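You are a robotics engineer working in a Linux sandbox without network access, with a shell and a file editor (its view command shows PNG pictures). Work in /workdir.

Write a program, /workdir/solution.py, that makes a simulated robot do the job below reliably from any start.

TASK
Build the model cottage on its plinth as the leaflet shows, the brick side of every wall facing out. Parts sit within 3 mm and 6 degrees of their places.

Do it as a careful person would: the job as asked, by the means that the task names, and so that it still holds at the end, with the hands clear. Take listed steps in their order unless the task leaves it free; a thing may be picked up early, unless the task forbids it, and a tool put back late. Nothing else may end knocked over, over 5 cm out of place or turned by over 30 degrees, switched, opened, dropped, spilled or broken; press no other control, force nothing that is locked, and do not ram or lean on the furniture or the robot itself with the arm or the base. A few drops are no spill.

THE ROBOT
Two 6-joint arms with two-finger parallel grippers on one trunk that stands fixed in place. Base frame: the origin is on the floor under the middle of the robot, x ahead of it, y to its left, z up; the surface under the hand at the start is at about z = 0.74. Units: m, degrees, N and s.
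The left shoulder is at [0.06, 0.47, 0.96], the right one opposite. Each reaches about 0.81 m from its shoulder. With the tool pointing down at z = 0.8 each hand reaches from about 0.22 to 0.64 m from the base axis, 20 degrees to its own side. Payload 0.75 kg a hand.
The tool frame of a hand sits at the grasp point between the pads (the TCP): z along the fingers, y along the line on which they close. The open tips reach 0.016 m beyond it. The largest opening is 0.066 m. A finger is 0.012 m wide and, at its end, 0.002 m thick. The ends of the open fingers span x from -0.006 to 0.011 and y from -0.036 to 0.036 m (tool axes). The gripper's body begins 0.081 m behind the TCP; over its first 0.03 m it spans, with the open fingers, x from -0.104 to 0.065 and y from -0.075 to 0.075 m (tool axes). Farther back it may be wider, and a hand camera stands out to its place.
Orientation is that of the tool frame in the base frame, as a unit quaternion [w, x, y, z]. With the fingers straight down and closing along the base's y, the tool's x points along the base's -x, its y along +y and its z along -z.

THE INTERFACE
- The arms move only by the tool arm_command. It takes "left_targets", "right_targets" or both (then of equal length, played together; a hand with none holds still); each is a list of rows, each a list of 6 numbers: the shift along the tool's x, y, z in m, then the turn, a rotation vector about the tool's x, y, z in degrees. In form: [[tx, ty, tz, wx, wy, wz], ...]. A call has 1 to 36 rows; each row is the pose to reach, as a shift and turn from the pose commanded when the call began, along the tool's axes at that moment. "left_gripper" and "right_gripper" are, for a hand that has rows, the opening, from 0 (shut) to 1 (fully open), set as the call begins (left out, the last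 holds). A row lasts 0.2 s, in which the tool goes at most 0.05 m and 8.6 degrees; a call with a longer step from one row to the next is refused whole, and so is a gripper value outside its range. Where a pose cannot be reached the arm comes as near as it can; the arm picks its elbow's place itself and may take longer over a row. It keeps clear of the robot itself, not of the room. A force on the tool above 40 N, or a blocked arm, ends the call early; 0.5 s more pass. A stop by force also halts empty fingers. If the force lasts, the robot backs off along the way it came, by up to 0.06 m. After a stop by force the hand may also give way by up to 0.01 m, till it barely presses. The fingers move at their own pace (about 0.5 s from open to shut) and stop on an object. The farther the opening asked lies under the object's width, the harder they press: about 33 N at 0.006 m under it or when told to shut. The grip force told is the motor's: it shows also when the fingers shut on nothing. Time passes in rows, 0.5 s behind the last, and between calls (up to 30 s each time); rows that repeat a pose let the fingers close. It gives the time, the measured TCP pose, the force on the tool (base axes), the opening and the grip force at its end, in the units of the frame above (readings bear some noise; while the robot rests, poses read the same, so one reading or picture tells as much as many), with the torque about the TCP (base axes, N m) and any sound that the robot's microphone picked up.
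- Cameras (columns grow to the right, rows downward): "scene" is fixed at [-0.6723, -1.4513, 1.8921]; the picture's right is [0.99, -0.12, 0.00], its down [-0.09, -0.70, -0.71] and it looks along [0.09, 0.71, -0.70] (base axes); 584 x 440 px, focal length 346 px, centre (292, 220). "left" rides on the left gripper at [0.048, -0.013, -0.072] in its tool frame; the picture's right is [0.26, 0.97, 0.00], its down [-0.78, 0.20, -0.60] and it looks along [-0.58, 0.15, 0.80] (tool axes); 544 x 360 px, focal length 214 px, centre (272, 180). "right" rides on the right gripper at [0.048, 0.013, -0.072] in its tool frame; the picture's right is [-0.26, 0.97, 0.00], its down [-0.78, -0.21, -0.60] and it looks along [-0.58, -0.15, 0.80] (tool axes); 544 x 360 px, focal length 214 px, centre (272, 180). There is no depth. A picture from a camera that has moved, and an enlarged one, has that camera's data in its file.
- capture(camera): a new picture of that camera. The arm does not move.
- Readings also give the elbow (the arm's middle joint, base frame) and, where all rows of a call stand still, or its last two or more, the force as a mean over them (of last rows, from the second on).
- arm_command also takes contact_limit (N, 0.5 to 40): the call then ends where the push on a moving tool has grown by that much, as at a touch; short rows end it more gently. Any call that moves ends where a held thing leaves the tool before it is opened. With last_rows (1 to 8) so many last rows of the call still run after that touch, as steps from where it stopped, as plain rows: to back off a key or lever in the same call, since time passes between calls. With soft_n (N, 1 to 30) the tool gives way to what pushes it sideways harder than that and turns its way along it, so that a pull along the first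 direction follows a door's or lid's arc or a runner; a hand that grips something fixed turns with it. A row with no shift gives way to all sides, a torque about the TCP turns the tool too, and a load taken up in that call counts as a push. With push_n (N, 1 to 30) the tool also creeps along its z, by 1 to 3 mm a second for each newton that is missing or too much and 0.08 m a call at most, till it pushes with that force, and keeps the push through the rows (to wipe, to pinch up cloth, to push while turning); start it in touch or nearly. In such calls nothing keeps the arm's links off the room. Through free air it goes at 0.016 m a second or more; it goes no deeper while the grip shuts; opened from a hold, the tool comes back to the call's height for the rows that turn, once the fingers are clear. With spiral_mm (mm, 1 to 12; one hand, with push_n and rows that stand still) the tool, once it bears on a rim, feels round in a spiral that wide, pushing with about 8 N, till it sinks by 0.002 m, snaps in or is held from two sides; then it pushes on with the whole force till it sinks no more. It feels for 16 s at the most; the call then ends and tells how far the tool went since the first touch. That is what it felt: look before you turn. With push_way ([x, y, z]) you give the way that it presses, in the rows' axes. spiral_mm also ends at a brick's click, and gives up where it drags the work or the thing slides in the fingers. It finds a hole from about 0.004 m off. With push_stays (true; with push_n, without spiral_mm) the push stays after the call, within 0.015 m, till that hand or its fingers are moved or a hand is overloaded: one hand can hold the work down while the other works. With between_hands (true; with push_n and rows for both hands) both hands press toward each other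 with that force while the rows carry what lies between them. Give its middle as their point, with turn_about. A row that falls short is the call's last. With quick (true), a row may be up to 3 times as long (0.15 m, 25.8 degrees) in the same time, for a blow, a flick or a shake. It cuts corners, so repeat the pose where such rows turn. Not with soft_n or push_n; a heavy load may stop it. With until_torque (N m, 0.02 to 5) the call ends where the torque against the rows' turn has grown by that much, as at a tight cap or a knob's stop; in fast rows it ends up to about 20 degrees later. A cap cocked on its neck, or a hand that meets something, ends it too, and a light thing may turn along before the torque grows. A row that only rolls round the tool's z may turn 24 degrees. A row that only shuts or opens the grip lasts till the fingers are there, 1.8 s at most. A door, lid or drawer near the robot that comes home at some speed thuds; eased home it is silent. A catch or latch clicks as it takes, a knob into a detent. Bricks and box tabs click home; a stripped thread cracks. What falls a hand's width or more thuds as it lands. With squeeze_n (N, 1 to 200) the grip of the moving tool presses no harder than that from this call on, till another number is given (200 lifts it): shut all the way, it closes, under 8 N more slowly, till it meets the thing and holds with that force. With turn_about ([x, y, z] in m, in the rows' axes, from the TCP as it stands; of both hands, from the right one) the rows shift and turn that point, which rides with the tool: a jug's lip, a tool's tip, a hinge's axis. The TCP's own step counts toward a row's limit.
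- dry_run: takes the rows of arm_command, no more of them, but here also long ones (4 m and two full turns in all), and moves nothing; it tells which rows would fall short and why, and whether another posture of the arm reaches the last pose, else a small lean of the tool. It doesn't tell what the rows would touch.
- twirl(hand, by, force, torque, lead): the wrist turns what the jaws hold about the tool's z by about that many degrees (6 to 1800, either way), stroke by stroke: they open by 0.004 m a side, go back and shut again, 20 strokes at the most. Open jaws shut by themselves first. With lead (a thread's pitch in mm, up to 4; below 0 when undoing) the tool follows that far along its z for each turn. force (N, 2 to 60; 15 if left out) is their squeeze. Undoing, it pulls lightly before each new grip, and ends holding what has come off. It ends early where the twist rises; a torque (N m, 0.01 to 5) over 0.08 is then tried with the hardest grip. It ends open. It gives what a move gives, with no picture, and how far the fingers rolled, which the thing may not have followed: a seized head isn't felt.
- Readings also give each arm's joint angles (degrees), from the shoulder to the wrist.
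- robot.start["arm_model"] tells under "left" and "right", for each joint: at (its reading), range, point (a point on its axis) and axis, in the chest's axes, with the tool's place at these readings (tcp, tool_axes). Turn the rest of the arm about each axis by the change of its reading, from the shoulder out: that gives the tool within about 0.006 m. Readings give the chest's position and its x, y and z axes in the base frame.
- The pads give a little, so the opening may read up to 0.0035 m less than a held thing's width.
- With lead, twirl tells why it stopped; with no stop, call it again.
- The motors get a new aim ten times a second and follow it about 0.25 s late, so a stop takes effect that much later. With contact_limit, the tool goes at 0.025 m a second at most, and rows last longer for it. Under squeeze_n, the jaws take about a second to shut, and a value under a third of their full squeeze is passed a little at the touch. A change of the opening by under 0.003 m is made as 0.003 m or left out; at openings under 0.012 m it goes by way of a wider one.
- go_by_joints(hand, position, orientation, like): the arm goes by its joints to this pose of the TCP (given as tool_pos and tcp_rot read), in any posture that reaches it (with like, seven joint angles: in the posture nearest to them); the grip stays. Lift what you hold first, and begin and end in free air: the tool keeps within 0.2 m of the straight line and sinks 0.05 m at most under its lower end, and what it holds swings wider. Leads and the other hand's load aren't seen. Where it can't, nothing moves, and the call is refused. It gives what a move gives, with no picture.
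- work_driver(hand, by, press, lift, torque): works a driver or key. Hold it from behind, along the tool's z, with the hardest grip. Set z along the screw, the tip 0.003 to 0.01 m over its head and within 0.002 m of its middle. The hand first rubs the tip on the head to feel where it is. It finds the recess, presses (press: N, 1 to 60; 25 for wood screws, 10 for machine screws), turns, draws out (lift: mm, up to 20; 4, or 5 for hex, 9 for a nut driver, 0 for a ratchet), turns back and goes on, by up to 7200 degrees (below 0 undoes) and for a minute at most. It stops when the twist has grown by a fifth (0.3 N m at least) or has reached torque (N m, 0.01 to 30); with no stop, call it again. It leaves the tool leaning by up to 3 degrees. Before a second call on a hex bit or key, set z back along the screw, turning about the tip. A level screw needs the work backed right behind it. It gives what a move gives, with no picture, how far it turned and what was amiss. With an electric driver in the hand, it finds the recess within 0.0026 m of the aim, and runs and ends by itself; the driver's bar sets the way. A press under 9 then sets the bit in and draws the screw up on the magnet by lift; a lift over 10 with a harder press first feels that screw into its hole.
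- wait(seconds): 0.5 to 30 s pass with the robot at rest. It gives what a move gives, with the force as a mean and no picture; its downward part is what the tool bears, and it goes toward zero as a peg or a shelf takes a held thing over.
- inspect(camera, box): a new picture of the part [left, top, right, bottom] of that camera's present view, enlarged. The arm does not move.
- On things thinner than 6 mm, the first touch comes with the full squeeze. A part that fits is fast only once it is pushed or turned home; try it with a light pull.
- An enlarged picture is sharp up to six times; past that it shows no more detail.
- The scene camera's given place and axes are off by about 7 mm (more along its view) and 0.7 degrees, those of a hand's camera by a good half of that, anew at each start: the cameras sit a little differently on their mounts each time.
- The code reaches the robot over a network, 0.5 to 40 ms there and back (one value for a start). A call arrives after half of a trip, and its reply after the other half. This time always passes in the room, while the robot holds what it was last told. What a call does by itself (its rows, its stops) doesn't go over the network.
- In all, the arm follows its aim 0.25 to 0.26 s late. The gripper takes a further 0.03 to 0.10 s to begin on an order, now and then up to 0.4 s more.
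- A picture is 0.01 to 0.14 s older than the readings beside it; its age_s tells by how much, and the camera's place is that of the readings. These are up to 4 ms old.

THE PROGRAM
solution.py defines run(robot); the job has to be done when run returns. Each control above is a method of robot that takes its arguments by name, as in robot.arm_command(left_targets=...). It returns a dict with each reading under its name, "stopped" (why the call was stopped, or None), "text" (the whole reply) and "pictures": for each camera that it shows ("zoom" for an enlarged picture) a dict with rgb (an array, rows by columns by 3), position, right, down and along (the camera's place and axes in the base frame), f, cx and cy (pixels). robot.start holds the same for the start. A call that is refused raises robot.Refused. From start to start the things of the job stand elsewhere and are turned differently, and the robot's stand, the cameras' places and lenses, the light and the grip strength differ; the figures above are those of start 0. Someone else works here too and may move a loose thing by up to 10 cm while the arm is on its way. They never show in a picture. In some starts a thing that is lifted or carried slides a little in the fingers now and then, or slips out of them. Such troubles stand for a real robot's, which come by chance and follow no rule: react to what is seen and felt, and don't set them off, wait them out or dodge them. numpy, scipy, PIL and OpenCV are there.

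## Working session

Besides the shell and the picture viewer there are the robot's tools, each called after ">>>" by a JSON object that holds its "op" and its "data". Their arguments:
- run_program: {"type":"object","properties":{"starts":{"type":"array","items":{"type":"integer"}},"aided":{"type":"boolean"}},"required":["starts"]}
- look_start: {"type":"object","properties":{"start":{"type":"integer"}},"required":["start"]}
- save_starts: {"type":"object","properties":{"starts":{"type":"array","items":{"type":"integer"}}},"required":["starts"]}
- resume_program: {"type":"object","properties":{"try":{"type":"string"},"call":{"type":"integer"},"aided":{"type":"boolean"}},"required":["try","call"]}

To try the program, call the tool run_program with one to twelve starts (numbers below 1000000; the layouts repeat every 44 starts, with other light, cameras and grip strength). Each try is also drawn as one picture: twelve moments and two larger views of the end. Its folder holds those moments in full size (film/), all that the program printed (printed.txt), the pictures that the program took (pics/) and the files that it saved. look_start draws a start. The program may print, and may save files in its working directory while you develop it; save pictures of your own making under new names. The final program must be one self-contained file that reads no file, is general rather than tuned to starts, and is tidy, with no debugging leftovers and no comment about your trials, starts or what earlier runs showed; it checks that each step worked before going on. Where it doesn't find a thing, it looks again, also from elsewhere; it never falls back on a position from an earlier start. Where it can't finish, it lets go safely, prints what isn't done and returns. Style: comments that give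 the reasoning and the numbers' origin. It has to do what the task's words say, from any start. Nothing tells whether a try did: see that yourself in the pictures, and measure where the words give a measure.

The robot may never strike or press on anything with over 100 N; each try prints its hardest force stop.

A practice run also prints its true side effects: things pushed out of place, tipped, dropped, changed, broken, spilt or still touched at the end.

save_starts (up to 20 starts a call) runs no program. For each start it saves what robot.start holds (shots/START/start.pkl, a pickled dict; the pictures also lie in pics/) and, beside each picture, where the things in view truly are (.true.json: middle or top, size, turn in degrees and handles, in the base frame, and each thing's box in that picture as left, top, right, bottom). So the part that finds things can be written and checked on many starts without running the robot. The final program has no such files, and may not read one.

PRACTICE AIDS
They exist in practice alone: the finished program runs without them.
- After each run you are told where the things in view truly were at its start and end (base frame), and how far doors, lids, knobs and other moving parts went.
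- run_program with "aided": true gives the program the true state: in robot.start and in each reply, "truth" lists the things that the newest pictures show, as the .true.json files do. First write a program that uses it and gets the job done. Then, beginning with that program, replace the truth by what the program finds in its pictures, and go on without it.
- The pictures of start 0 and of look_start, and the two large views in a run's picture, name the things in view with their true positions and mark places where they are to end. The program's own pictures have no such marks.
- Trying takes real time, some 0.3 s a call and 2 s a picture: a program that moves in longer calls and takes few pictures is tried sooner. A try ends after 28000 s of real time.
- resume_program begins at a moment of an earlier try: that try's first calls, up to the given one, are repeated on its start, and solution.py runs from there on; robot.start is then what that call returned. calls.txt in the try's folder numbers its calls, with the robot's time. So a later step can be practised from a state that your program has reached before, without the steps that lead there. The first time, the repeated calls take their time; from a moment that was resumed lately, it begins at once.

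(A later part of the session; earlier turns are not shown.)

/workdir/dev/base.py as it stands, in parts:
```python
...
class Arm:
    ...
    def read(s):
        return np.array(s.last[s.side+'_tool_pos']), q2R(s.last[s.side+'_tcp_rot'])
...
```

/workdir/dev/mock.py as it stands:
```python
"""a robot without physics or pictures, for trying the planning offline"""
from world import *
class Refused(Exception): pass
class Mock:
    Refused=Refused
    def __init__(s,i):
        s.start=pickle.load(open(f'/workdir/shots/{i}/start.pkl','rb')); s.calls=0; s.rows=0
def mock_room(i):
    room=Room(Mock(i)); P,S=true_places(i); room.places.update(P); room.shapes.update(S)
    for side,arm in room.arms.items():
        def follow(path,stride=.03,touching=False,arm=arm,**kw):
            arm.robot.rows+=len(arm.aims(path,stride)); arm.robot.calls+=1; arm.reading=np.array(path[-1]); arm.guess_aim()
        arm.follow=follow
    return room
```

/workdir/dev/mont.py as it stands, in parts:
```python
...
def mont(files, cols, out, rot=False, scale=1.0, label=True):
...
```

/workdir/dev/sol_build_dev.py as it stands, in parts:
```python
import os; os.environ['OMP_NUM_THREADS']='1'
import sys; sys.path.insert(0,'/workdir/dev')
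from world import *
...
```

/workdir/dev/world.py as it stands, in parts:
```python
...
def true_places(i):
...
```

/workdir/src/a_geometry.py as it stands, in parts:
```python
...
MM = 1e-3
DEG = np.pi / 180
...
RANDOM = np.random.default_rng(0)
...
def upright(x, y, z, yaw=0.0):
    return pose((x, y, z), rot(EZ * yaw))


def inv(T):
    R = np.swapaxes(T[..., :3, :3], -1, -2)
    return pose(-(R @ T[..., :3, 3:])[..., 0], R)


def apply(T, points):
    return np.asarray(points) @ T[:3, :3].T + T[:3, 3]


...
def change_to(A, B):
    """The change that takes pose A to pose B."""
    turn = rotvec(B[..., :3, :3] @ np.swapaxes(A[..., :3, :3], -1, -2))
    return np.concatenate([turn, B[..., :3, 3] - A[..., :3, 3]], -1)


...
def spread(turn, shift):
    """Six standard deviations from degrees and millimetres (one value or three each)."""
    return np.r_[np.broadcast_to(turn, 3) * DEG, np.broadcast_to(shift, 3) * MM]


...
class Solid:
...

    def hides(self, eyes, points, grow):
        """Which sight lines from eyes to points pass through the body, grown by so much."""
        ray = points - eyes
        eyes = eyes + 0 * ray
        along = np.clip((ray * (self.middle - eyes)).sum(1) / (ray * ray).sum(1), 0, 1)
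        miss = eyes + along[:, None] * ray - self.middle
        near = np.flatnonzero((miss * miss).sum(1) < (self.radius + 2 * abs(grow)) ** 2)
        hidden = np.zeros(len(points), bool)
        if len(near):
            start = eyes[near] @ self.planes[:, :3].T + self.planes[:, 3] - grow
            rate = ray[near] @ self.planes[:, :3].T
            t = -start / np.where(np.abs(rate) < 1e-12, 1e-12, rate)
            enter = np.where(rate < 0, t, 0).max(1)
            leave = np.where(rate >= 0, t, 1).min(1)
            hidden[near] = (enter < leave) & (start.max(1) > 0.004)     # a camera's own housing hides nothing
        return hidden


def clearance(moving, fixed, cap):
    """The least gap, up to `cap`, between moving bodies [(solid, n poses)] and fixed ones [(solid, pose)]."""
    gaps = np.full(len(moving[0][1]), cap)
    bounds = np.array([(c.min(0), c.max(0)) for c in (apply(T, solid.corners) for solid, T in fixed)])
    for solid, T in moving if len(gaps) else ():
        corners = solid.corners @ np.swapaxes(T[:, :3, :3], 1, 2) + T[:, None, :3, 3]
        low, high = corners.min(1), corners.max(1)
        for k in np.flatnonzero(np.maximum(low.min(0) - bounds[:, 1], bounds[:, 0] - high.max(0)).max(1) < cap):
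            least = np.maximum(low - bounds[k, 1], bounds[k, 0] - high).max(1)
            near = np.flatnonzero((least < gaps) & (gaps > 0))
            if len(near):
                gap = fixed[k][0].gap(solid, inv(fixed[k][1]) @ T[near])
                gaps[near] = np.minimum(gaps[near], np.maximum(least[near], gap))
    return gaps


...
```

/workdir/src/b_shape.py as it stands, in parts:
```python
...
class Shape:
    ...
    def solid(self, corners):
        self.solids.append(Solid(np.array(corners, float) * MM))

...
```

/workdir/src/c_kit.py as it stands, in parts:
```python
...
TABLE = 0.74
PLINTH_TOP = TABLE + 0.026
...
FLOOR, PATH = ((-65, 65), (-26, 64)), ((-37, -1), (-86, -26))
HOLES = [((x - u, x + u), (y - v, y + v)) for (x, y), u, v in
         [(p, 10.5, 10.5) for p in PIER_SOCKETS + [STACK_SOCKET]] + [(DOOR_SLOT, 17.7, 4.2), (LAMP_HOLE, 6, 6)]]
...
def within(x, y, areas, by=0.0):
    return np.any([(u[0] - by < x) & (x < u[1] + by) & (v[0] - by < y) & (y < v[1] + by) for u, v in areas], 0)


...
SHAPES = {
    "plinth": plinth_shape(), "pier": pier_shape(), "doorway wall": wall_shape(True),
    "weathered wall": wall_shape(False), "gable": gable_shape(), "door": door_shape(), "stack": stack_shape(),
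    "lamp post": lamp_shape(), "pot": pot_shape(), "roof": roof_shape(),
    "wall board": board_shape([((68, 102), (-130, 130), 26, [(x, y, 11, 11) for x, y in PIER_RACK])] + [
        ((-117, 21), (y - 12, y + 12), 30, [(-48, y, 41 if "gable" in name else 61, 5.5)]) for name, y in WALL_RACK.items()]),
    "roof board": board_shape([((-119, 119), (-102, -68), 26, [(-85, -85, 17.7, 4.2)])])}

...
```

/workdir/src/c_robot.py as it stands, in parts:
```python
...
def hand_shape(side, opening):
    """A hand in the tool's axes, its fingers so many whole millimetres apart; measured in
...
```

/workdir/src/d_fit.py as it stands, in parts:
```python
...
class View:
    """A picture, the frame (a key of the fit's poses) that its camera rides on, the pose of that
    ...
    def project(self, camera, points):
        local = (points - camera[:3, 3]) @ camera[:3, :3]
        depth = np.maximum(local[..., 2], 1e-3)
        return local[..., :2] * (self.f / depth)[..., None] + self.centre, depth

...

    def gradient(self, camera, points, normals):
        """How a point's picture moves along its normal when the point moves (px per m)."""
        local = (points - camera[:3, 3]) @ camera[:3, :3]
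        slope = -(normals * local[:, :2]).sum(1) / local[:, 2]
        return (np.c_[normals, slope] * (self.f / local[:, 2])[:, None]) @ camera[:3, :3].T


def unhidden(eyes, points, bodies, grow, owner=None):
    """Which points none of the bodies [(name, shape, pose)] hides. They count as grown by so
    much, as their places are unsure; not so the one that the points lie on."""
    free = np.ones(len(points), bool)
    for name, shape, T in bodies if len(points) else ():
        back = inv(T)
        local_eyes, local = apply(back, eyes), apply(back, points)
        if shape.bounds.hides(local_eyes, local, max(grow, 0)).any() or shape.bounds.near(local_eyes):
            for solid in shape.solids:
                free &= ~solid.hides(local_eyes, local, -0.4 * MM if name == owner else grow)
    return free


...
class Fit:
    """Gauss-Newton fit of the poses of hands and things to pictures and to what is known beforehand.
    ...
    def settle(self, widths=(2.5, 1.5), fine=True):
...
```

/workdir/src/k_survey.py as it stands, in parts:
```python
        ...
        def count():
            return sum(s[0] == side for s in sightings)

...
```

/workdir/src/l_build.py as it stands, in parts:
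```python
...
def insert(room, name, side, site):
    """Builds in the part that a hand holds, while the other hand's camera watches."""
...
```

>>> {"op": "run_program", "data": {"starts": [6,18,34,39,40,41,16,24], "aided": true}}

```text
start 6: the program ran to its end; ended at 193 s after 71 calls; force stops 0; side effects: none; picture: runs/025_start6/film.png
truly, at the start (base frame, m): cottage plinth middle [0.542, -0.107, 0.753], turned -91.0 degrees; corner pier middle [0.357, 0.051, 0.783], turned 134.0 degrees; corner pier middle [0.435, -0.008, 0.752], turned -8.0 degrees; corner pier middle [0.523, 0.042, 0.783], turned 117.0 degrees; corner pier middle [0.571, 0.021, 0.767], turned -18.0 degrees; doorway wall middle [0.395, 0.233, 0.786], turned -90.0 degrees; weathered wall middle [0.46, 0.233, 0.786], turned -90.0 degrees; gable wall middle [0.535, 0.233, 0.81], turned -90.0 degrees; gable wall middle [0.61, 0.233, 0.81], turned -90.0 degrees; model door middle [0.425, -0.27, 0.79], turned -90.0 degrees; chimney stack middle [0.425, -0.44, 0.839], turned -90.0 degrees; model lamp post middle [0.425, -0.335, 0.799], turned -90.0 degrees; slate roof middle [0.57, -0.335, 0.784], turned -90.0 degrees; chimney pot middle [0.498, -0.455, 0.76], turned -90.0 degrees; roof parts board middle [0.51, -0.355, 0.753], turned -90.0 degrees; wall parts board middle [0.51, 0.185, 0.755], turned -90.0 degrees
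truly, at the end (base frame, m): cottage plinth middle [0.542, -0.107, 0.753], turned -91.0 degrees; corner pier middle [0.357, 0.051, 0.783], turned 134.0 degrees; corner pier middle [0.435, -0.008, 0.752], turned -8.0 degrees; corner pier middle [0.523, 0.042, 0.783], turned 117.0 degrees; corner pier middle [0.571, 0.021, 0.767], turned -18.0 degrees; doorway wall middle [0.395, 0.233, 0.786], turned -90.0 degrees; weathered wall middle [0.46, 0.233, 0.786], turned -90.0 degrees; gable wall middle [0.535, 0.233, 0.81], turned -90.0 degrees; gable wall middle [0.61, 0.233, 0.81], turned -90.0 degrees; model door middle [0.425, -0.27, 0.79], turned -90.0 degrees; chimney stack middle [0.425, -0.44, 0.839], turned -90.0 degrees; model lamp post middle [0.425, -0.335, 0.799], turned -90.0 degrees; slate roof middle [0.57, -0.335, 0.784], turned -90.0 degrees; cottage leaflet middle [0.808, -0.083, 0.873], turned -91.0 degrees; wall parts board middle [0.51, 0.185, 0.755], turned -90.0 degrees; roof parts board middle [0.51, -0.355, 0.753], turned -90.0 degrees

start 18: the program ran to its end; ended at 173 s after 65 calls; force stops 0; side effects: none; picture: runs/025_start18/film.png
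truly, at the start (base frame, m): cottage plinth middle [0.443, 0.009, 0.753], turned -84.0 degrees; corner pier middle [0.302, 0.2, 0.794], turned -90.0 degrees; corner pier middle [0.41, 0.124, 0.773], turned 178.0 degrees; corner pier middle [0.361, 0.135, 0.77], turned -6.0 degrees; corner pier middle [0.584, 0.255, 0.783], turned -58.0 degrees; doorway wall middle [0.295, 0.333, 0.786], turned -90.0 degrees; weathered wall middle [0.36, 0.333, 0.786], turned -90.0 degrees; gable wall middle [0.435, 0.333, 0.81], turned -90.0 degrees; gable wall middle [0.51, 0.333, 0.81], turned -90.0 degrees; model door middle [0.333, -0.182, 0.79], turned -85.0 degrees; chimney stack middle [0.347, -0.352, 0.839], turned -85.0 degrees; model lamp post middle [0.339, -0.247, 0.799], turned -85.0 degrees; slate roof middle [0.483, -0.235, 0.784], turned -85.0 degrees; chimney pot middle [0.421, -0.36, 0.76], turned -85.0 degrees; wall parts board middle [0.41, 0.285, 0.755], turned -90.0 degrees; roof parts board middle [0.425, -0.26, 0.753], turned -85.0 degrees
truly, at the end (base frame, m): cottage plinth middle [0.443, 0.009, 0.753], turned -84.0 degrees; corner pier middle [0.302, 0.2, 0.794], turned -90.0 degrees; corner pier middle [0.41, 0.124, 0.773], turned 178.0 degrees; corner pier middle [0.361, 0.135, 0.77], turned -6.0 degrees; corner pier middle [0.584, 0.255, 0.783], turned -58.0 degrees; doorway wall middle [0.295, 0.333, 0.786], turned -90.0 degrees; weathered wall middle [0.36, 0.333, 0.786], turned -90.0 degrees; gable wall middle [0.435, 0.333, 0.81], turned -90.0 degrees; gable wall middle [0.51, 0.333, 0.81], turned -90.0 degrees; model door middle [0.333, -0.182, 0.79], turned -85.0 degrees; chimney stack middle [0.347, -0.352, 0.839], turned -85.0 degrees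; slate roof middle [0.483, -0.235, 0.784], turned -85.0 degrees; wall parts board middle [0.41, 0.285, 0.755], turned -90.0 degrees; cottage leaflet middle [0.698, 0.002, 0.873], turned -91.0 degrees; roof parts board middle [0.425, -0.26, 0.753], turned -85.0 degrees

start 34: the program ran to its end; ended at 158 s after 63 calls; force stops 0; side effects: none; picture: runs/025_start34/film.png
truly, at the start (base frame, m): cottage plinth middle [0.442, -0.039, 0.753], turned -100.0 degrees; corner pier middle [0.362, 0.158, 0.794], turned -90.0 degrees; corner pier middle [0.434, 0.09, 0.771], turned 80.0 degrees; corner pier middle [0.478, 0.096, 0.768], turned 3.0 degrees; corner pier middle [0.611, 0.082, 0.783], turned -20.0 degrees; doorway wall middle [0.354, 0.291, 0.786], turned -90.0 degrees; weathered wall middle [0.419, 0.291, 0.786], turned -90.0 degrees; gable wall middle [0.494, 0.292, 0.81], turned -90.0 degrees; gable wall middle [0.569, 0.292, 0.81], turned -90.0 degrees; model door middle [0.397, -0.22, 0.79], turned -93.0 degrees; chimney stack middle [0.387, -0.39, 0.839], turned -93.0 degrees; model lamp post middle [0.393, -0.285, 0.799], turned -93.0 degrees; slate roof middle [0.538, -0.293, 0.784], turned -93.0 degrees; chimney pot middle [0.459, -0.409, 0.76], turned -93.0 degrees; roof parts board middle [0.477, -0.31, 0.753], turned -93.0 degrees; wall parts board middle [0.469, 0.244, 0.755], turned -90.0 degrees
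truly, at the end (base frame, m): cottage plinth middle [0.442, -0.039, 0.753], turned -100.0 degrees; corner pier middle [0.362, 0.158, 0.794], turned -90.0 degrees; corner pier middle [0.434, 0.09, 0.771], turned 80.0 degrees; corner pier middle [0.478, 0.096, 0.768], turned 3.0 degrees; corner pier middle [0.611, 0.082, 0.783], turned -20.0 degrees; doorway wall middle [0.354, 0.291, 0.786], turned -90.0 degrees; weathered wall middle [0.419, 0.291, 0.786], turned -90.0 degrees; gable wall middle [0.494, 0.292, 0.81], turned -90.0 degrees; gable wall middle [0.569, 0.292, 0.81], turned -90.0 degrees; model door middle [0.397, -0.22, 0.79], turned -93.0 degrees; chimney stack middle [0.387, -0.39, 0.839], turned -93.0 degrees; model lamp post middle [0.393, -0.285, 0.799], turned -93.0 degrees; slate roof middle [0.538, -0.293, 0.784], turned -93.0 degrees; cottage leaflet middle [0.755, -0.035, 0.873], turned -90.0 degrees; roof parts board middle [0.477, -0.31, 0.753], turned -93.0 degrees; wall parts board middle [0.469, 0.244, 0.755], turned -90.0 degrees

start 39: the program ran to its end; ended at 172 s after 65 calls; force stops 0; side effects: none; picture: runs/025_start39/film.png
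truly, at the start (base frame, m): cottage plinth middle [0.471, -0.047, 0.753], turned -83.0 degrees; corner pier middle [0.394, 0.087, 0.768], turned 172.0 degrees; corner pier middle [0.424, 0.15, 0.794], turned -90.0 degrees; corner pier middle [0.477, 0.093, 0.783], turned 143.0 degrees; corner pier middle [0.67, 0.217, 0.752], turned -95.0 degrees; doorway wall middle [0.345, 0.283, 0.786], turned -90.0 degrees; weathered wall middle [0.41, 0.283, 0.786], turned -90.0 degrees; gable wall middle [0.485, 0.283, 0.81], turned -90.0 degrees; gable wall middle [0.56, 0.283, 0.81], turned -90.0 degrees; model door middle [0.363, -0.223, 0.79], turned -89.0 degrees; chimney stack middle [0.365, -0.393, 0.839], turned -89.0 degrees; model lamp post middle [0.363, -0.288, 0.799], turned -89.0 degrees; slate roof middle [0.508, -0.287, 0.784], turned -89.0 degrees; chimney pot middle [0.438, -0.407, 0.76], turned -89.0 degrees; roof parts board middle [0.449, -0.307, 0.753], turned -89.0 degrees; wall parts board middle [0.46, 0.235, 0.755], turned -90.0 degrees
truly, at the end (base frame, m): cottage plinth middle [0.471, -0.047, 0.753], turned -83.0 degrees; corner pier middle [0.394, 0.087, 0.768], turned 172.0 degrees; corner pier middle [0.424, 0.15, 0.794], turned -90.0 degrees; corner pier middle [0.477, 0.093, 0.783], turned 143.0 degrees; corner pier middle [0.67, 0.217, 0.752], turned -95.0 degrees; doorway wall middle [0.345, 0.283, 0.786], turned -90.0 degrees; weathered wall middle [0.41, 0.283, 0.786], turned -90.0 degrees; gable wall middle [0.485, 0.283, 0.81], turned -90.0 degrees; gable wall middle [0.56, 0.283, 0.81], turned -90.0 degrees; model door middle [0.363, -0.223, 0.79], turned -89.0 degrees; chimney stack middle [0.365, -0.393, 0.839], turned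 -89.0 degrees; model lamp post middle [0.363, -0.288, 0.799], turned -89.0 degrees; slate roof middle [0.508, -0.287, 0.784], turned -89.0 degrees; wall parts board middle [0.46, 0.235, 0.755], turned -90.0 degrees; roof parts board middle [0.449, -0.307, 0.753], turned -89.0 degrees

start 40: the program ran to its end; ended at 165 s after 63 calls; force stops 0; side effects: none; picture: runs/025_start40/film.png
truly, at the start (base frame, m): cottage plinth middle [0.492, -0.091, 0.753], turned -97.0 degrees; corner pier middle [0.349, -0.027, 0.752], turned -170.0 degrees; corner pier middle [0.424, 0.1, 0.794], turned -90.0 degrees; corner pier middle [0.478, 0.061, 0.76], turned 63.0 degrees; corner pier middle [0.663, 0.12, 0.752], turned -139.0 degrees; doorway wall middle [0.345, 0.233, 0.786], turned -90.0 degrees; weathered wall middle [0.41, 0.233, 0.786], turned -90.0 degrees; gable wall middle [0.485, 0.233, 0.81], turned -90.0 degrees; gable wall middle [0.56, 0.233, 0.81], turned -90.0 degrees; model door middle [0.368, -0.274, 0.79], turned -94.0 degrees; chimney stack middle [0.356, -0.444, 0.839], turned -94.0 degrees; model lamp post middle [0.364, -0.339, 0.799], turned -94.0 degrees; slate roof middle [0.508, -0.35, 0.784], turned -94.0 degrees; chimney pot middle [0.427, -0.464, 0.76], turned -94.0 degrees; wall parts board middle [0.46, 0.185, 0.755], turned -90.0 degrees; roof parts board middle [0.447, -0.366, 0.753], turned -94.0 degrees
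truly, at the end (base frame, m): cottage plinth middle [0.492, -0.091, 0.753], turned -97.0 degrees; corner pier middle [0.349, -0.027, 0.752], turned -170.0 degrees; corner pier middle [0.424, 0.1, 0.794], turned -90.0 degrees; corner pier middle [0.478, 0.061, 0.76], turned 63.0 degrees; corner pier middle [0.663, 0.12, 0.752], turned -139.0 degrees; doorway wall middle [0.345, 0.233, 0.786], turned -90.0 degrees; weathered wall middle [0.41, 0.233, 0.786], turned -90.0 degrees; gable wall middle [0.485, 0.233, 0.81], turned -90.0 degrees; gable wall middle [0.56, 0.233, 0.81], turned -90.0 degrees; model door middle [0.368, -0.274, 0.79], turned -94.0 degrees; chimney stack middle [0.356, -0.444, 0.839], turned -94.0 degrees; model lamp post middle [0.364, -0.339, 0.799], turned -94.0 degrees; slate roof middle [0.508, -0.35, 0.784], turned -94.0 degrees; wall parts board middle [0.46, 0.185, 0.755], turned -90.0 degrees

start 41: the program ran to its end; ended at 181 s after 65 calls; force stops 0; side effects: none; picture: runs/025_start41/film.png
truly, at the start (base frame, m): cottage plinth middle [0.447, 0.023, 0.753], turned -95.0 degrees; corner pier middle [0.302, 0.216, 0.794], turned -93.0 degrees; corner pier middle [0.343, 0.144, 0.755], turned 87.0 degrees; corner pier middle [0.446, 0.209, 0.794], turned -93.0 degrees; corner pier middle [0.609, 0.255, 0.783], turned -80.0 degrees; doorway wall middle [0.302, 0.35, 0.786], turned -93.0 degrees; weathered wall middle [0.367, 0.346, 0.786], turned -93.0 degrees; gable wall middle [0.442, 0.342, 0.81], turned -93.0 degrees; gable wall middle [0.517, 0.338, 0.81], turned -93.0 degrees; model door middle [0.317, -0.164, 0.79], turned -94.0 degrees; chimney stack middle [0.306, -0.333, 0.839],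 turned -94.0 degrees; model lamp post middle [0.312, -0.228, 0.799], turned -94.0 degrees; slate roof middle [0.457, -0.238, 0.784], turned -94.0 degrees; chimney pot middle [0.378, -0.353, 0.76], turned -94.0 degrees; wall parts board middle [0.415, 0.296, 0.755], turned -93.0 degrees; roof parts board middle [0.396, -0.254, 0.753], turned -94.0 degrees
truly, at the end (base frame, m): cottage plinth middle [0.447, 0.023, 0.753], turned -95.0 degrees; corner pier middle [0.302, 0.216, 0.794], turned -93.0 degrees; corner pier middle [0.343, 0.144, 0.755], turned 87.0 degrees; corner pier middle [0.446, 0.209, 0.794], turned -93.0 degrees; corner pier middle [0.609, 0.255, 0.783], turned -80.0 degrees; doorway wall middle [0.302, 0.35, 0.786], turned -93.0 degrees; weathered wall middle [0.367, 0.346, 0.786], turned -93.0 degrees; gable wall middle [0.442, 0.342, 0.81], turned -93.0 degrees; gable wall middle [0.517, 0.338, 0.81], turned -93.0 degrees; model door middle [0.317, -0.164, 0.79], turned -94.0 degrees; chimney stack middle [0.306, -0.333, 0.839], turned -94.0 degrees; slate roof middle [0.457, -0.238, 0.784], turned -94.0 degrees; cottage leaflet middle [0.7, 0.014, 0.873], turned -91.0 degrees; wall parts board middle [0.415, 0.296, 0.755], turned -93.0 degrees; roof parts board middle [0.396, -0.254, 0.753], turned -94.0 degrees

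start 16: the program ran to its end; ended at 162 s after 64 calls; force stops 0; side effects: none; picture: runs/025_start16/film.png
truly, at the start (base frame, m): cottage plinth middle [0.494, -0.048, 0.753], turned -96.0 degrees; corner pier middle [0.352, 0.15, 0.794], turned -90.0 degrees; corner pier middle [0.424, 0.15, 0.794], turned -90.0 degrees; corner pier middle [0.496, 0.15, 0.794], turned -90.0 degrees; corner pier middle [0.571, 0.072, 0.768], turned -96.0 degrees; doorway wall middle [0.345, 0.283, 0.786], turned -90.0 degrees; weathered wall middle [0.41, 0.283, 0.786], turned -90.0 degrees; gable wall middle [0.485, 0.283, 0.81], turned -90.0 degrees; gable wall middle [0.56, 0.283, 0.81], turned -90.0 degrees; model door middle [0.375, -0.22, 0.79], turned -90.0 degrees; chimney stack middle [0.375, -0.39, 0.839], turned -90.0 degrees; model lamp post middle [0.375, -0.285, 0.799], turned -90.0 degrees; slate roof middle [0.52, -0.285, 0.784], turned -90.0 degrees; wall parts board middle [0.46, 0.235, 0.755], turned -90.0 degrees; roof parts board middle [0.46, -0.305, 0.753], turned -90.0 degrees
truly, at the end (base frame, m): cottage plinth middle [0.494, -0.048, 0.753], turned -96.0 degrees; corner pier middle [0.352, 0.15, 0.794], turned -90.0 degrees; corner pier middle [0.424, 0.15, 0.794], turned -90.0 degrees; corner pier middle [0.496, 0.15, 0.794], turned -90.0 degrees; corner pier middle [0.571, 0.072, 0.768], turned -96.0 degrees; doorway wall middle [0.345, 0.283, 0.786], turned -90.0 degrees; weathered wall middle [0.41, 0.283, 0.786], turned -90.0 degrees; gable wall middle [0.485, 0.283, 0.81], turned -90.0 degrees; gable wall middle [0.56, 0.283, 0.81], turned -90.0 degrees; model door middle [0.375, -0.22, 0.79], turned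 -90.0 degrees; chimney stack middle [0.375, -0.39, 0.839], turned -90.0 degrees; model lamp post middle [0.375, -0.285, 0.799], turned -90.0 degrees; slate roof middle [0.52, -0.285, 0.784], turned -90.0 degrees; cottage leaflet middle [0.753, -0.026, 0.873], turned -86.0 degrees; wall parts board middle [0.46, 0.235, 0.755], turned -90.0 degrees; roof parts board middle [0.46, -0.305, 0.753], turned -90.0 degrees

start 24: the program ran to its end; ended at 175 s after 65 calls; force stops 0; side effects: none; picture: runs/025_start24/film.png
truly, at the start (base frame, m): cottage plinth middle [0.399, 0.027, 0.753], turned -87.0 degrees; corner pier middle [0.302, 0.2, 0.794], turned -90.0 degrees; corner pier middle [0.374, 0.2, 0.794], turned -90.0 degrees; corner pier middle [0.446, 0.2, 0.794], turned -90.0 degrees; corner pier middle [0.629, 0.269, 0.752], turned -99.0 degrees; doorway wall middle [0.295, 0.333, 0.786], turned -90.0 degrees; weathered wall middle [0.36, 0.333, 0.786], turned -90.0 degrees; gable wall middle [0.435, 0.333, 0.81], turned -90.0 degrees; gable wall middle [0.51, 0.333, 0.81], turned -90.0 degrees; model door middle [0.307, -0.17, 0.79], turned -91.0 degrees; chimney stack middle [0.304, -0.34, 0.839], turned -91.0 degrees; model lamp post middle [0.306, -0.235, 0.799], turned -91.0 degrees; slate roof middle [0.451, -0.237, 0.784], turned -91.0 degrees; chimney pot middle [0.377, -0.356, 0.76], turned -91.0 degrees; wall parts board middle [0.41, 0.285, 0.755], turned -90.0 degrees; roof parts board middle [0.391, -0.256, 0.753], turned -91.0 degrees
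truly, at the end (base frame, m): cottage plinth middle [0.399, 0.027, 0.753], turned -87.0 degrees; corner pier middle [0.302, 0.2, 0.794], turned -90.0 degrees; corner pier middle [0.374, 0.2, 0.794], turned -90.0 degrees; corner pier middle [0.446, 0.2, 0.794], turned -90.0 degrees; corner pier middle [0.629, 0.269, 0.752], turned -99.0 degrees; doorway wall middle [0.295, 0.333, 0.786], turned -90.0 degrees; weathered wall middle [0.36, 0.333, 0.786], turned -90.0 degrees; gable wall middle [0.435, 0.333, 0.81], turned -90.0 degrees; gable wall middle [0.51, 0.333, 0.81], turned -90.0 degrees; model door middle [0.307, -0.17, 0.79], turned -91.0 degrees; chimney stack middle [0.304, -0.34, 0.839], turned -91.0 degrees; model lamp post middle [0.306, -0.235, 0.799], turned -91.0 degrees; slate roof middle [0.451, -0.237, 0.784], turned -91.0 degrees; cottage leaflet middle [0.704, 0.0, 0.873], turned -86.0 degrees; roof parts board middle [0.391, -0.256, 0.753], turned -91.0 degrees; wall parts board middle [0.41, 0.285, 0.755], turned -90.0 degrees
```

```bash
cd /workdir; for s in 6 18 34 39 40 41 16 24; do echo $s $(grep sight runs/025_start$s/log.txt | awk '{printf "%s%s:%s ", substr($(NF-3),1,1),$(NF-2),$(NF-1)}'); grep -E "plinth off|done" runs/025_start$s/log.txt | tr '\n' ' '; echo; done
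cat > dev/sv2.py <<'E'
from mock import *
from k_survey import *
def load(s,run=25):
    d=pickle.load(open(glob.glob(f'/workdir/runs/*{run}_start{s}/survey.pkl')[0],'rb')); out={'plinth':d['plinth']}
    for k in ('right','left','piers'):
        out[k]=[]
        for o in d[k]:
            v=View(o,None,o['tool'],o['mount'],hand_shape(o['side'],66)); v.frame=id(v); out[k].append(v)
    return out
def up(im): return cv2.rotate(np.ascontiguousarray(im),cv2.ROTATE_180)
E
cd dev; python -c "
from sv2 import *
ims=[]
for s in (6,18,34):
    d=load(s); print([v.rgb.shape for v in d['piers']])
    ims+=[up(v.rgb[:,:,::-1]) for v in d['piers']]
mont(ims,3,'/tmp/m.png',scale=0.85)"
```

```text
6 l7:0.64 l1:0.67 l7:0.56 l7:0.62 l1:0.64 l1:0.73 l1:0.65 l7:0.54 l1:0.63 l1:0.67 r1:0.72 r7:0.77 r1:0.76 r1:0.72 r1:0.75 r1:0.79 r1:0.78 r1:0.78
[ 140   21] plinth off [ 0.    0.   -0.18 -4.87 -5.38  0.  ] [ 217   22] done 71 
18 l7:0.67 l7:0.7 l7:0.72 l1:0.76 l1:0.74 l1:0.72 l1:0.75 l1:0.75 r7:0.59 r7:0.68 r7:0.68 r7:0.62 r1:0.68 r1:0.7 r7:0.62 r1:0.68
[ 139   29] plinth off [0.   0.   0.31 2.81 2.32 0.  ] [ 198   31] done 65 
34 l7:0.75 l1:0.76 l1:0.74 l1:0.77 l1:0.78 l1:0.75 l1:0.74 l1:0.81 r1:0.67 r7:0.59 r1:0.68 r7:0.62 r1:0.7 r1:0.62 r1:0.67 r1:0.67
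[ 114   15] plinth off [0.   0.   0.54 5.9  0.27 0.  ] [ 171   17] done 63 
39 l7:0.71 l7:0.72 l1:0.66 l1:0.67 l1:0.75 l1:0.75 l1:0.66 l1:0.7 r7:0.76 r1:0.72 r1:0.78 r1:0.79 r1:0.72 r1:0.77 r1:0.79 r1:0.78
[ 112   15] plinth off [ 0.    0.    0.29  2.37 -1.41  0.  ] [ 185   16] done 65 
40 l7:0.68 l1:0.71 l7:0.65 l1:0.68 l1:0.7 l1:0.68 l1:0.68 l1:0.72 r7:0.73 r7:0.77 r1:0.75 r7:0.82 r1:0.77 r1:0.79 r1:0.72 r1:0.78
[ 123   21] plinth off [ 0.    0.    0.01 -4.62  0.35  0.  ] [ 182   22] done 63 
41 l7:0.69 l7:0.75 l7:0.74 l1:0.78 l1:0.78 l1:0.79 l1:0.77 l1:0.73 r7:0.65 r7:0.69 r1:0.71 r7:0.71 r1:0.74 r1:0.75 r1:0.72 r1:0.74
[ 132   24] plinth off [ 0.    0.   -0.26 -4.12 -2.05  0.  ] [ 199   25] done 65 
16 l7:0.65 l7:0.66 l1:0.71 l1:0.65 l1:0.71 l1:0.72 l7:0.61 l1:0.7 r1:0.77 r7:0.76 r1:0.78 r1:0.78 r1:0.79 r1:0.79 r1:0.75 r1:0.8
[ 111   18] plinth off [ 0.    0.    0.89 -1.37  3.29  0.  ] [ 172   20] done 64 
24 l7:0.68 l7:0.78 l7:0.79 l7:0.78 l1:0.81 l1:0.81 l1:0.8 l1:0.81 r7:0.73 r1:0.79 r1:0.79 r1:0.78 r1:0.72 r1:0.77 r1:0.71 r1:0.79
[ 129   21] plinth off [ 0.    0.    0.22  5.04 -0.81  0.  ] [ 200   22] done 65 
[(360, 544, 3), (360, 544, 3), (360, 544, 3), (360, 544, 3), (360, 544, 3), (360, 544, 3)]
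[(360, 544, 3), (360, 544, 3), (360, 544, 3), (360, 544, 3), (360, 544, 3), (360, 544, 3)]
[(360, 544, 3), (360, 544, 3), (360, 544, 3), (360, 544, 3), (360, 544, 3), (360, 544, 3)]
```

View /tmp/m.png

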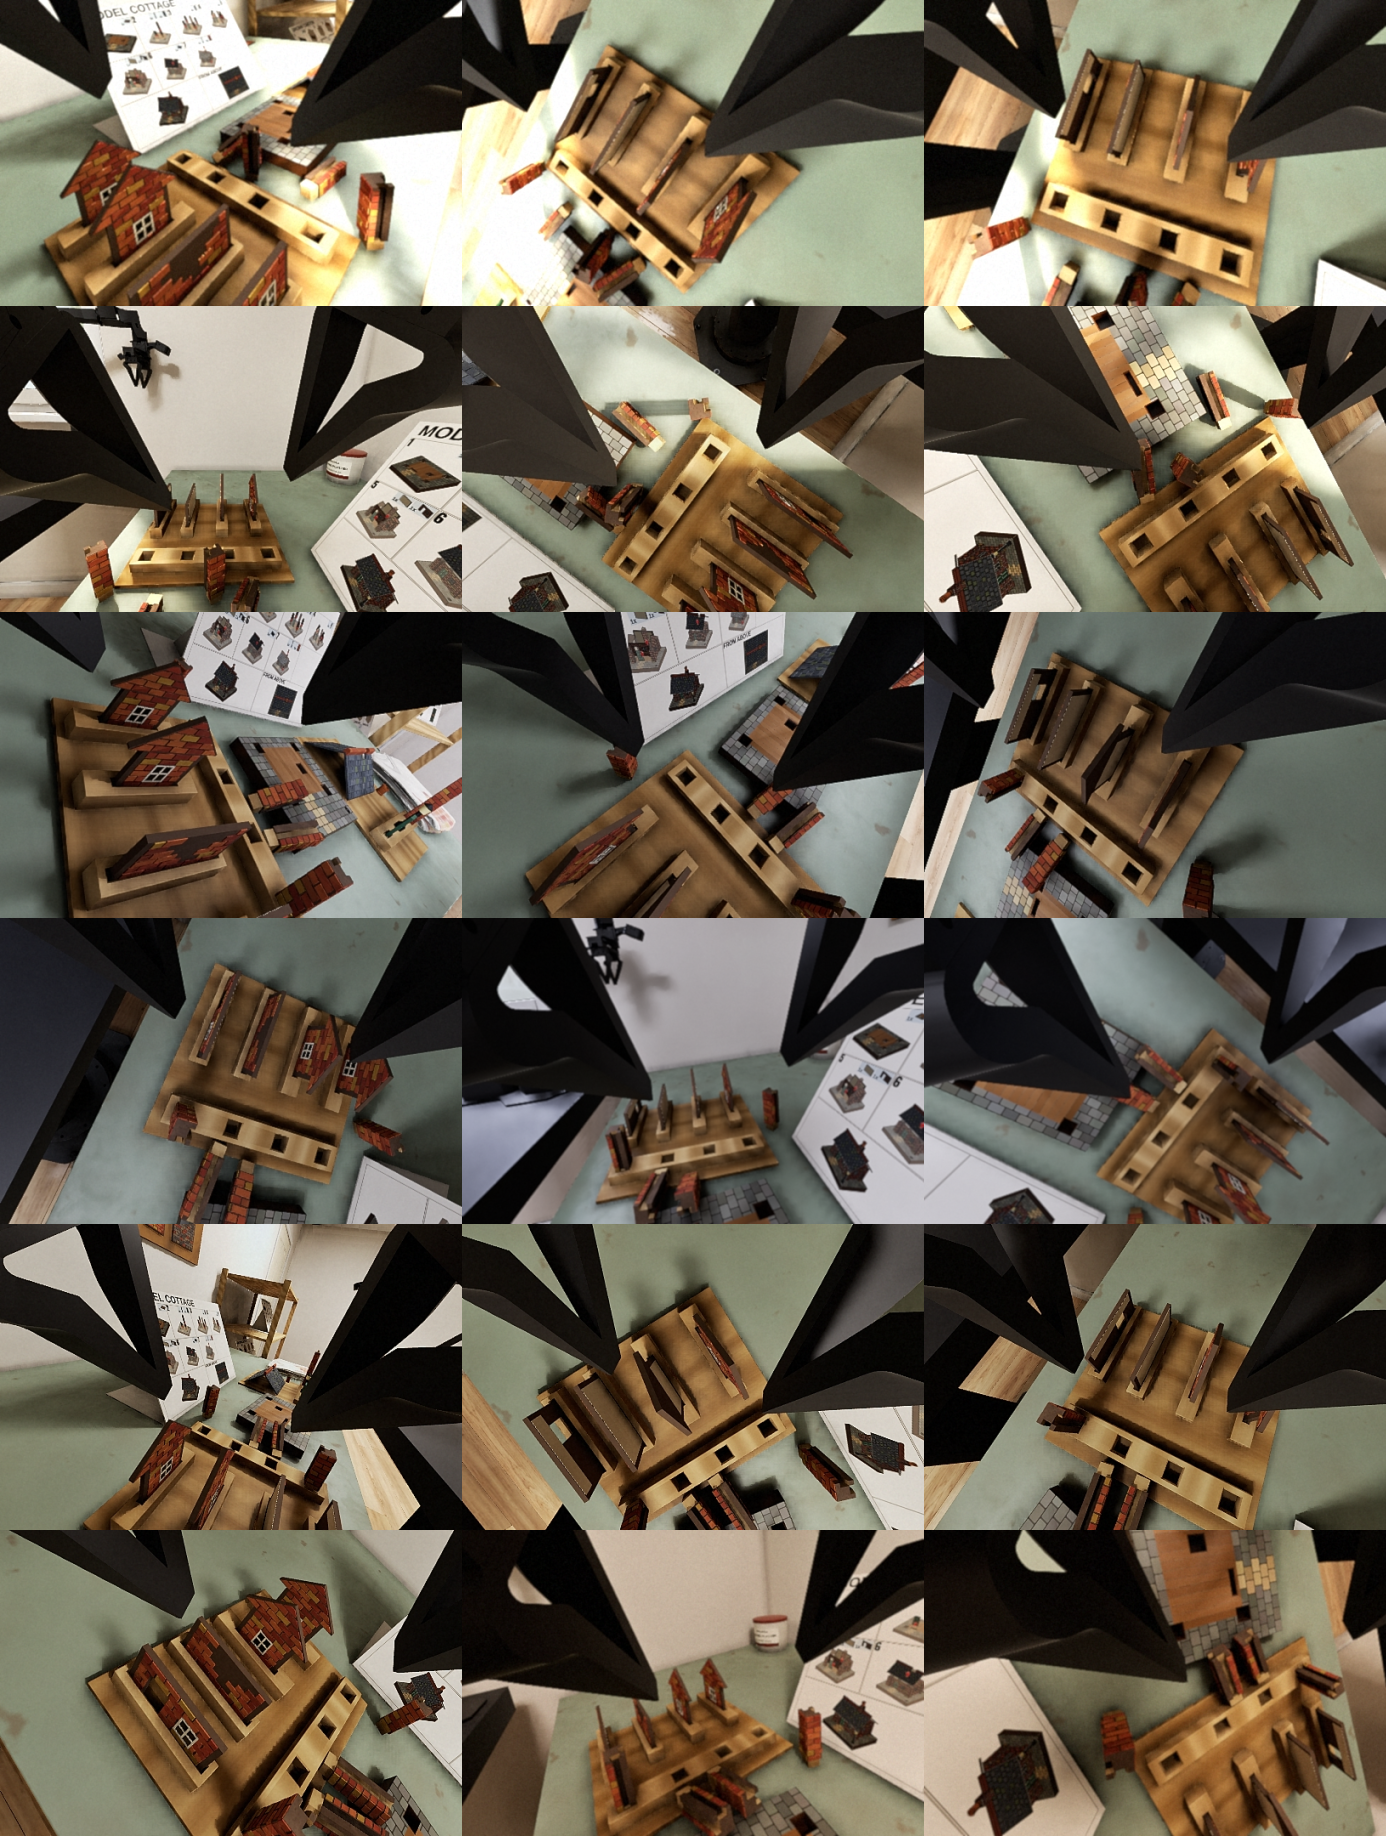

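```bash
cd /workdir; cat > /tmp/ed.py <<'E'
def sub(p,a,b):
    p='/workdir/src/'+p; s=open(p).read(); assert s.count(a)>=1,(p,a); open(p,'w').write(s.replace(a,b))
def cut(p,a,b,new):
    p='/workdir/src/'+p; s=open(p).read(); i=s.index(a); j=s.index(b,i) if b else len(s); open(p,'w').write(s[:i]+new+s[j:])
E
cp /tmp/ed.py dev/ed.py; cat > /tmp/e.py <<'E'
import sys; sys.path.insert(0,'/workdir/dev')
from ed import *
cut('a_geometry.py','    def hides(','def clearance','''    def entry(self, eyes, points, grow):
        """Where sight lines enter the body, grown by so much: as a share of the way from the eye
        to the point, or 1 where they do not."""
        ray = points - eyes
        eyes = eyes + 0 * ray
        along = np.clip((ray * (self.middle - eyes)).sum(1) / (ray * ray).sum(1), 0, 1)
        miss = eyes + along[:, None] * ray - self.middle
        near = np.flatnonzero((miss * miss).sum(1) < (self.radius + 2 * abs(grow)) ** 2)
        share = np.ones(len(points))
        if len(near):
            start = eyes[near] @ self.planes[:, :3].T + self.planes[:, 3] - grow
            rate = ray[near] @ self.planes[:, :3].T
            t = -start / np.where(np.abs(rate) < 1e-12, 1e-12, rate)
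            enter = np.where(rate < 0, t, 0).max(1)
            leave = np.where(rate >= 0, t, 1).min(1)
            # A camera's own housing hides nothing.
            share[near] = np.where((enter < leave) & (start.max(1) > 0.004), enter, 1)
        return share


''')
sub('d_fit.py','shape.bounds.hides(local_eyes, local, max(grow, 0)).any()','shape.bounds.entry(local_eyes, local, max(grow, 0)).min() < 1')
sub('d_fit.py','free &= ~solid.hides(local_eyes, local, -0.4 * MM if name == owner else grow)','free &= solid.entry(local_eyes, local, -0.4 * MM if name == owner else grow) == 1')
sub('d_fit.py','''    def gradient(self, camera''','''    def rays(self, step):
        """Sight lines of depth 1 through the middles of blocks of pixels (camera's axes)."""
        blocks = np.dstack(np.meshgrid(*(np.arange(n // step) for n in self.size)))
        return np.dstack([((blocks + 0.5) * step - 0.5 - self.centre) / self.f, np.ones(blocks.shape[:2])])

    @functools.cached_property
    def open(self):
        """Which pixels the hand leaves free."""
        rays = self.rays(4)
        free = unhidden(self.mount[:3, 3], apply(self.mount, rays.reshape(-1, 3)), [("hand", self.hand, np.eye(4))], 1.5 * MM)
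        return cv2.resize(free.reshape(rays.shape[:2]).astype(np.float32), tuple(self.size)) > 0.9

    def gradient(self, camera''')
E
python /tmp/e.py
cat > src/g_plinth.py <<'E'
from f_arm import *  # DEV
from c_kit import *  # DEV

# ----------------------------------------------------------------------------
# First guesses for the flat things, from top views of the table in 4 mm cells. They are
# correlated in warmth (red against blue) and brightness, which needs no knowledge of the light.
# ----------------------------------------------------------------------------
CELL = 4


def plinth_template():
    """A warm floor and path in cold cobbles, and dark holes."""
    x, y = np.meshgrid(np.arange(-102, 103, CELL), np.arange(-84, 85, CELL))
    hole = within(x, y, HOLES)
    return np.dstack([np.where(within(x, y, [FLOOR]), 1, 0.5 * within(x, y, [PATH])) * ~hole + 0.4 * hole, -0.8 * hole])


def board_template():
    """Warm wood with a margin of the cold table."""
    x, y = np.meshgrid(np.arange(-152, 153, CELL), np.arange(-172, 173, CELL))
    return np.dstack([within(x, y, [((-125, 125), (-145, 145))]), 0 * x])


def matches(views, template, middles, yaws, brightness):
    """The best pose for each middle of a search field 0.8 m wide and each yaw, best first."""
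    template, n, pictures, found = template.astype(np.float32), 200, [], []
    for view in views:
        picture = np.dstack([view.log[..., 0] - view.log[..., 2], brightness * view.log.mean(2)])
        pictures.append((picture - picture[view.open].mean(0)) * view.open[..., None])
    cells = np.dstack([*np.meshgrid(*[np.arange(n) - n / 2] * 2), np.zeros((n, n))]) * CELL * MM
    for middle, yaw in itertools.product(middles, yaws):
        T, scores = upright(*middle, yaw), 0
        for view, picture in zip(views, pictures):
            pixels = view.project(view.tool @ view.mount, apply(T, cells))[0].astype(np.float32)
            top = cv2.remap(picture, pixels, None, cv2.INTER_LINEAR) + RANDOM.normal(0, 0.03, (n, n, 2)).astype(np.float32)
            scores = scores + cv2.matchTemplate(top, template, cv2.TM_CCOEFF_NORMED)
        _, score, _, at = cv2.minMaxLoc(scores)
        found.append((score, T @ upright(*(np.array(at) + (np.array(template.shape[1::-1]) - 1 - n) / 2) * CELL * MM, 0)))
    return [T for _, T in sorted(found, key=lambda f: -f[0])]


def plinth_guesses(view):
    """An uncalibrated camera may be 6 degrees off, which makes the plinth look a tenth larger or smaller."""
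    middles = [(0.47, 0, PLINTH_TOP + z) for z in (-0.03, 0, 0.03)]
    return matches([view], plinth_template(), middles, np.arange(0, 360, 6) * DEG, 0.5)[:6]


def sight_plinth(view, guess, slack):
    """Fits the plinth to one picture, first without the cobbles, whose pattern repeats."""
    fit = Fit([view], {view.frame: view.tool, "plinth": guess}, {"plinth": (None, guess, slack)},
              {"plinth": SHAPES["plinth"]}, ["plinth"], 600)
    return fit.settle((10, 7, 5, 3, 2), fine=False).settle((2.5, 1.5, 1.5))
E
cd dev; cat > t34.py <<'E'
from sv2 import *
for s in (6,18,34,39,40,41,16,24):
    d=load(s); P,S=true_places(s); D=d['plinth']@inv(P['plinth'])
    for k,n,sg in (('left','wall board',1),('right','roof board',-1)):
        t=time.time(); g=matches(d[k],board_template(),[np.r_[d['plinth'][:2,3]+[0,.35*sg],TABLE+.008]],np.arange(0,180,3)*DEG,0)
        print(s,n,[(change_to(D@P[n],x)/spread(1,1))[2:5].round() for x in g[:3]],round(time.time()-t,1))
E
OMP_NUM_THREADS=1 python t34.py
```

```text
6 wall board [array([-180.,    3.,    2.]), array([177.,   4.,  -1.]), array([174.,   1.,   1.])] 1.6
6 roof board [array([-180.,   -3.,    2.]), array([177.,  -2.,  -4.]), array([-177.,   -5.,    0.])] 2.3
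18 wall board [array([180.,  -6.,  -2.]), array([-177.,   -5.,   -4.]), array([177.,  -5.,   4.])] 1.5
18 roof board [array([-179.,    0.,   -2.]), array([178.,   0.,  -2.]), array([  94., -125.,  -30.])] 2.1
34 wall board [array([179.,   4.,  -1.]), array([-178.,    3.,    0.]), array([176.,   8.,   5.])] 1.5
34 roof board [array([179.,  -1.,   3.]), array([176.,  -5.,   2.]), array([-178.,   -2.,    1.])] 2.2
39 wall board [array([180.,   0.,   4.]), array([177.,   1.,   5.]), array([-177.,   -0.,    3.])] 1.4
39 roof board [array([-178., -152.,   -3.]), array([ 179., -151.,   -2.]), array([-175., -145.,  -11.])] 2.1
40 wall board [array([180.,  -4.,   2.]), array([177.,  -4.,   4.]), array([-177.,   -4.,    4.])] 1.4
40 roof board [array([-179.,    1.,   -1.]), array([178.,   1.,   2.]), array([ 100., -115.,  -11.])] 2.0
41 wall board [array([-180.,   -1.,    2.]), array([177.,  -1.,   4.]), array([-177.,    3.,    1.])] 1.4
41 roof board [array([-179.,    0.,    2.]), array([  97., -123.,  -14.]), array([  94., -128.,  -13.])] 2.0
16 wall board [array([179.,   2.,  -0.]), array([-178.,    2.,    2.]), array([176.,   3.,   5.])] 1.3
16 roof board [array([-178., -151.,   -6.]), array([ 179., -154.,   -5.]), array([  92., -130.,  -21.])] 2.1
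24 wall board [array([180.,   2.,  -0.]), array([177.,   1.,  -1.]), array([-177.,    3.,   -3.])] 1.5
24 roof board [array([  94., -128.,  -18.]), array([  91., -129.,  -15.]), array([  97., -123.,  -20.])] 2.1
```

```bash
cd /workdir/dev; python -c "
from sv2 import *
ims=[]
for s in (39,16,24):
    d=load(s)
    ims+=[up(v.rgb[:,:,::-1]*(0.5+0.5*v.open[...,None])).astype(np.uint8) for v in d['right']]
mont(ims,3,'/tmp/m.png',scale=0.8)"
```

```text
(no output)
```

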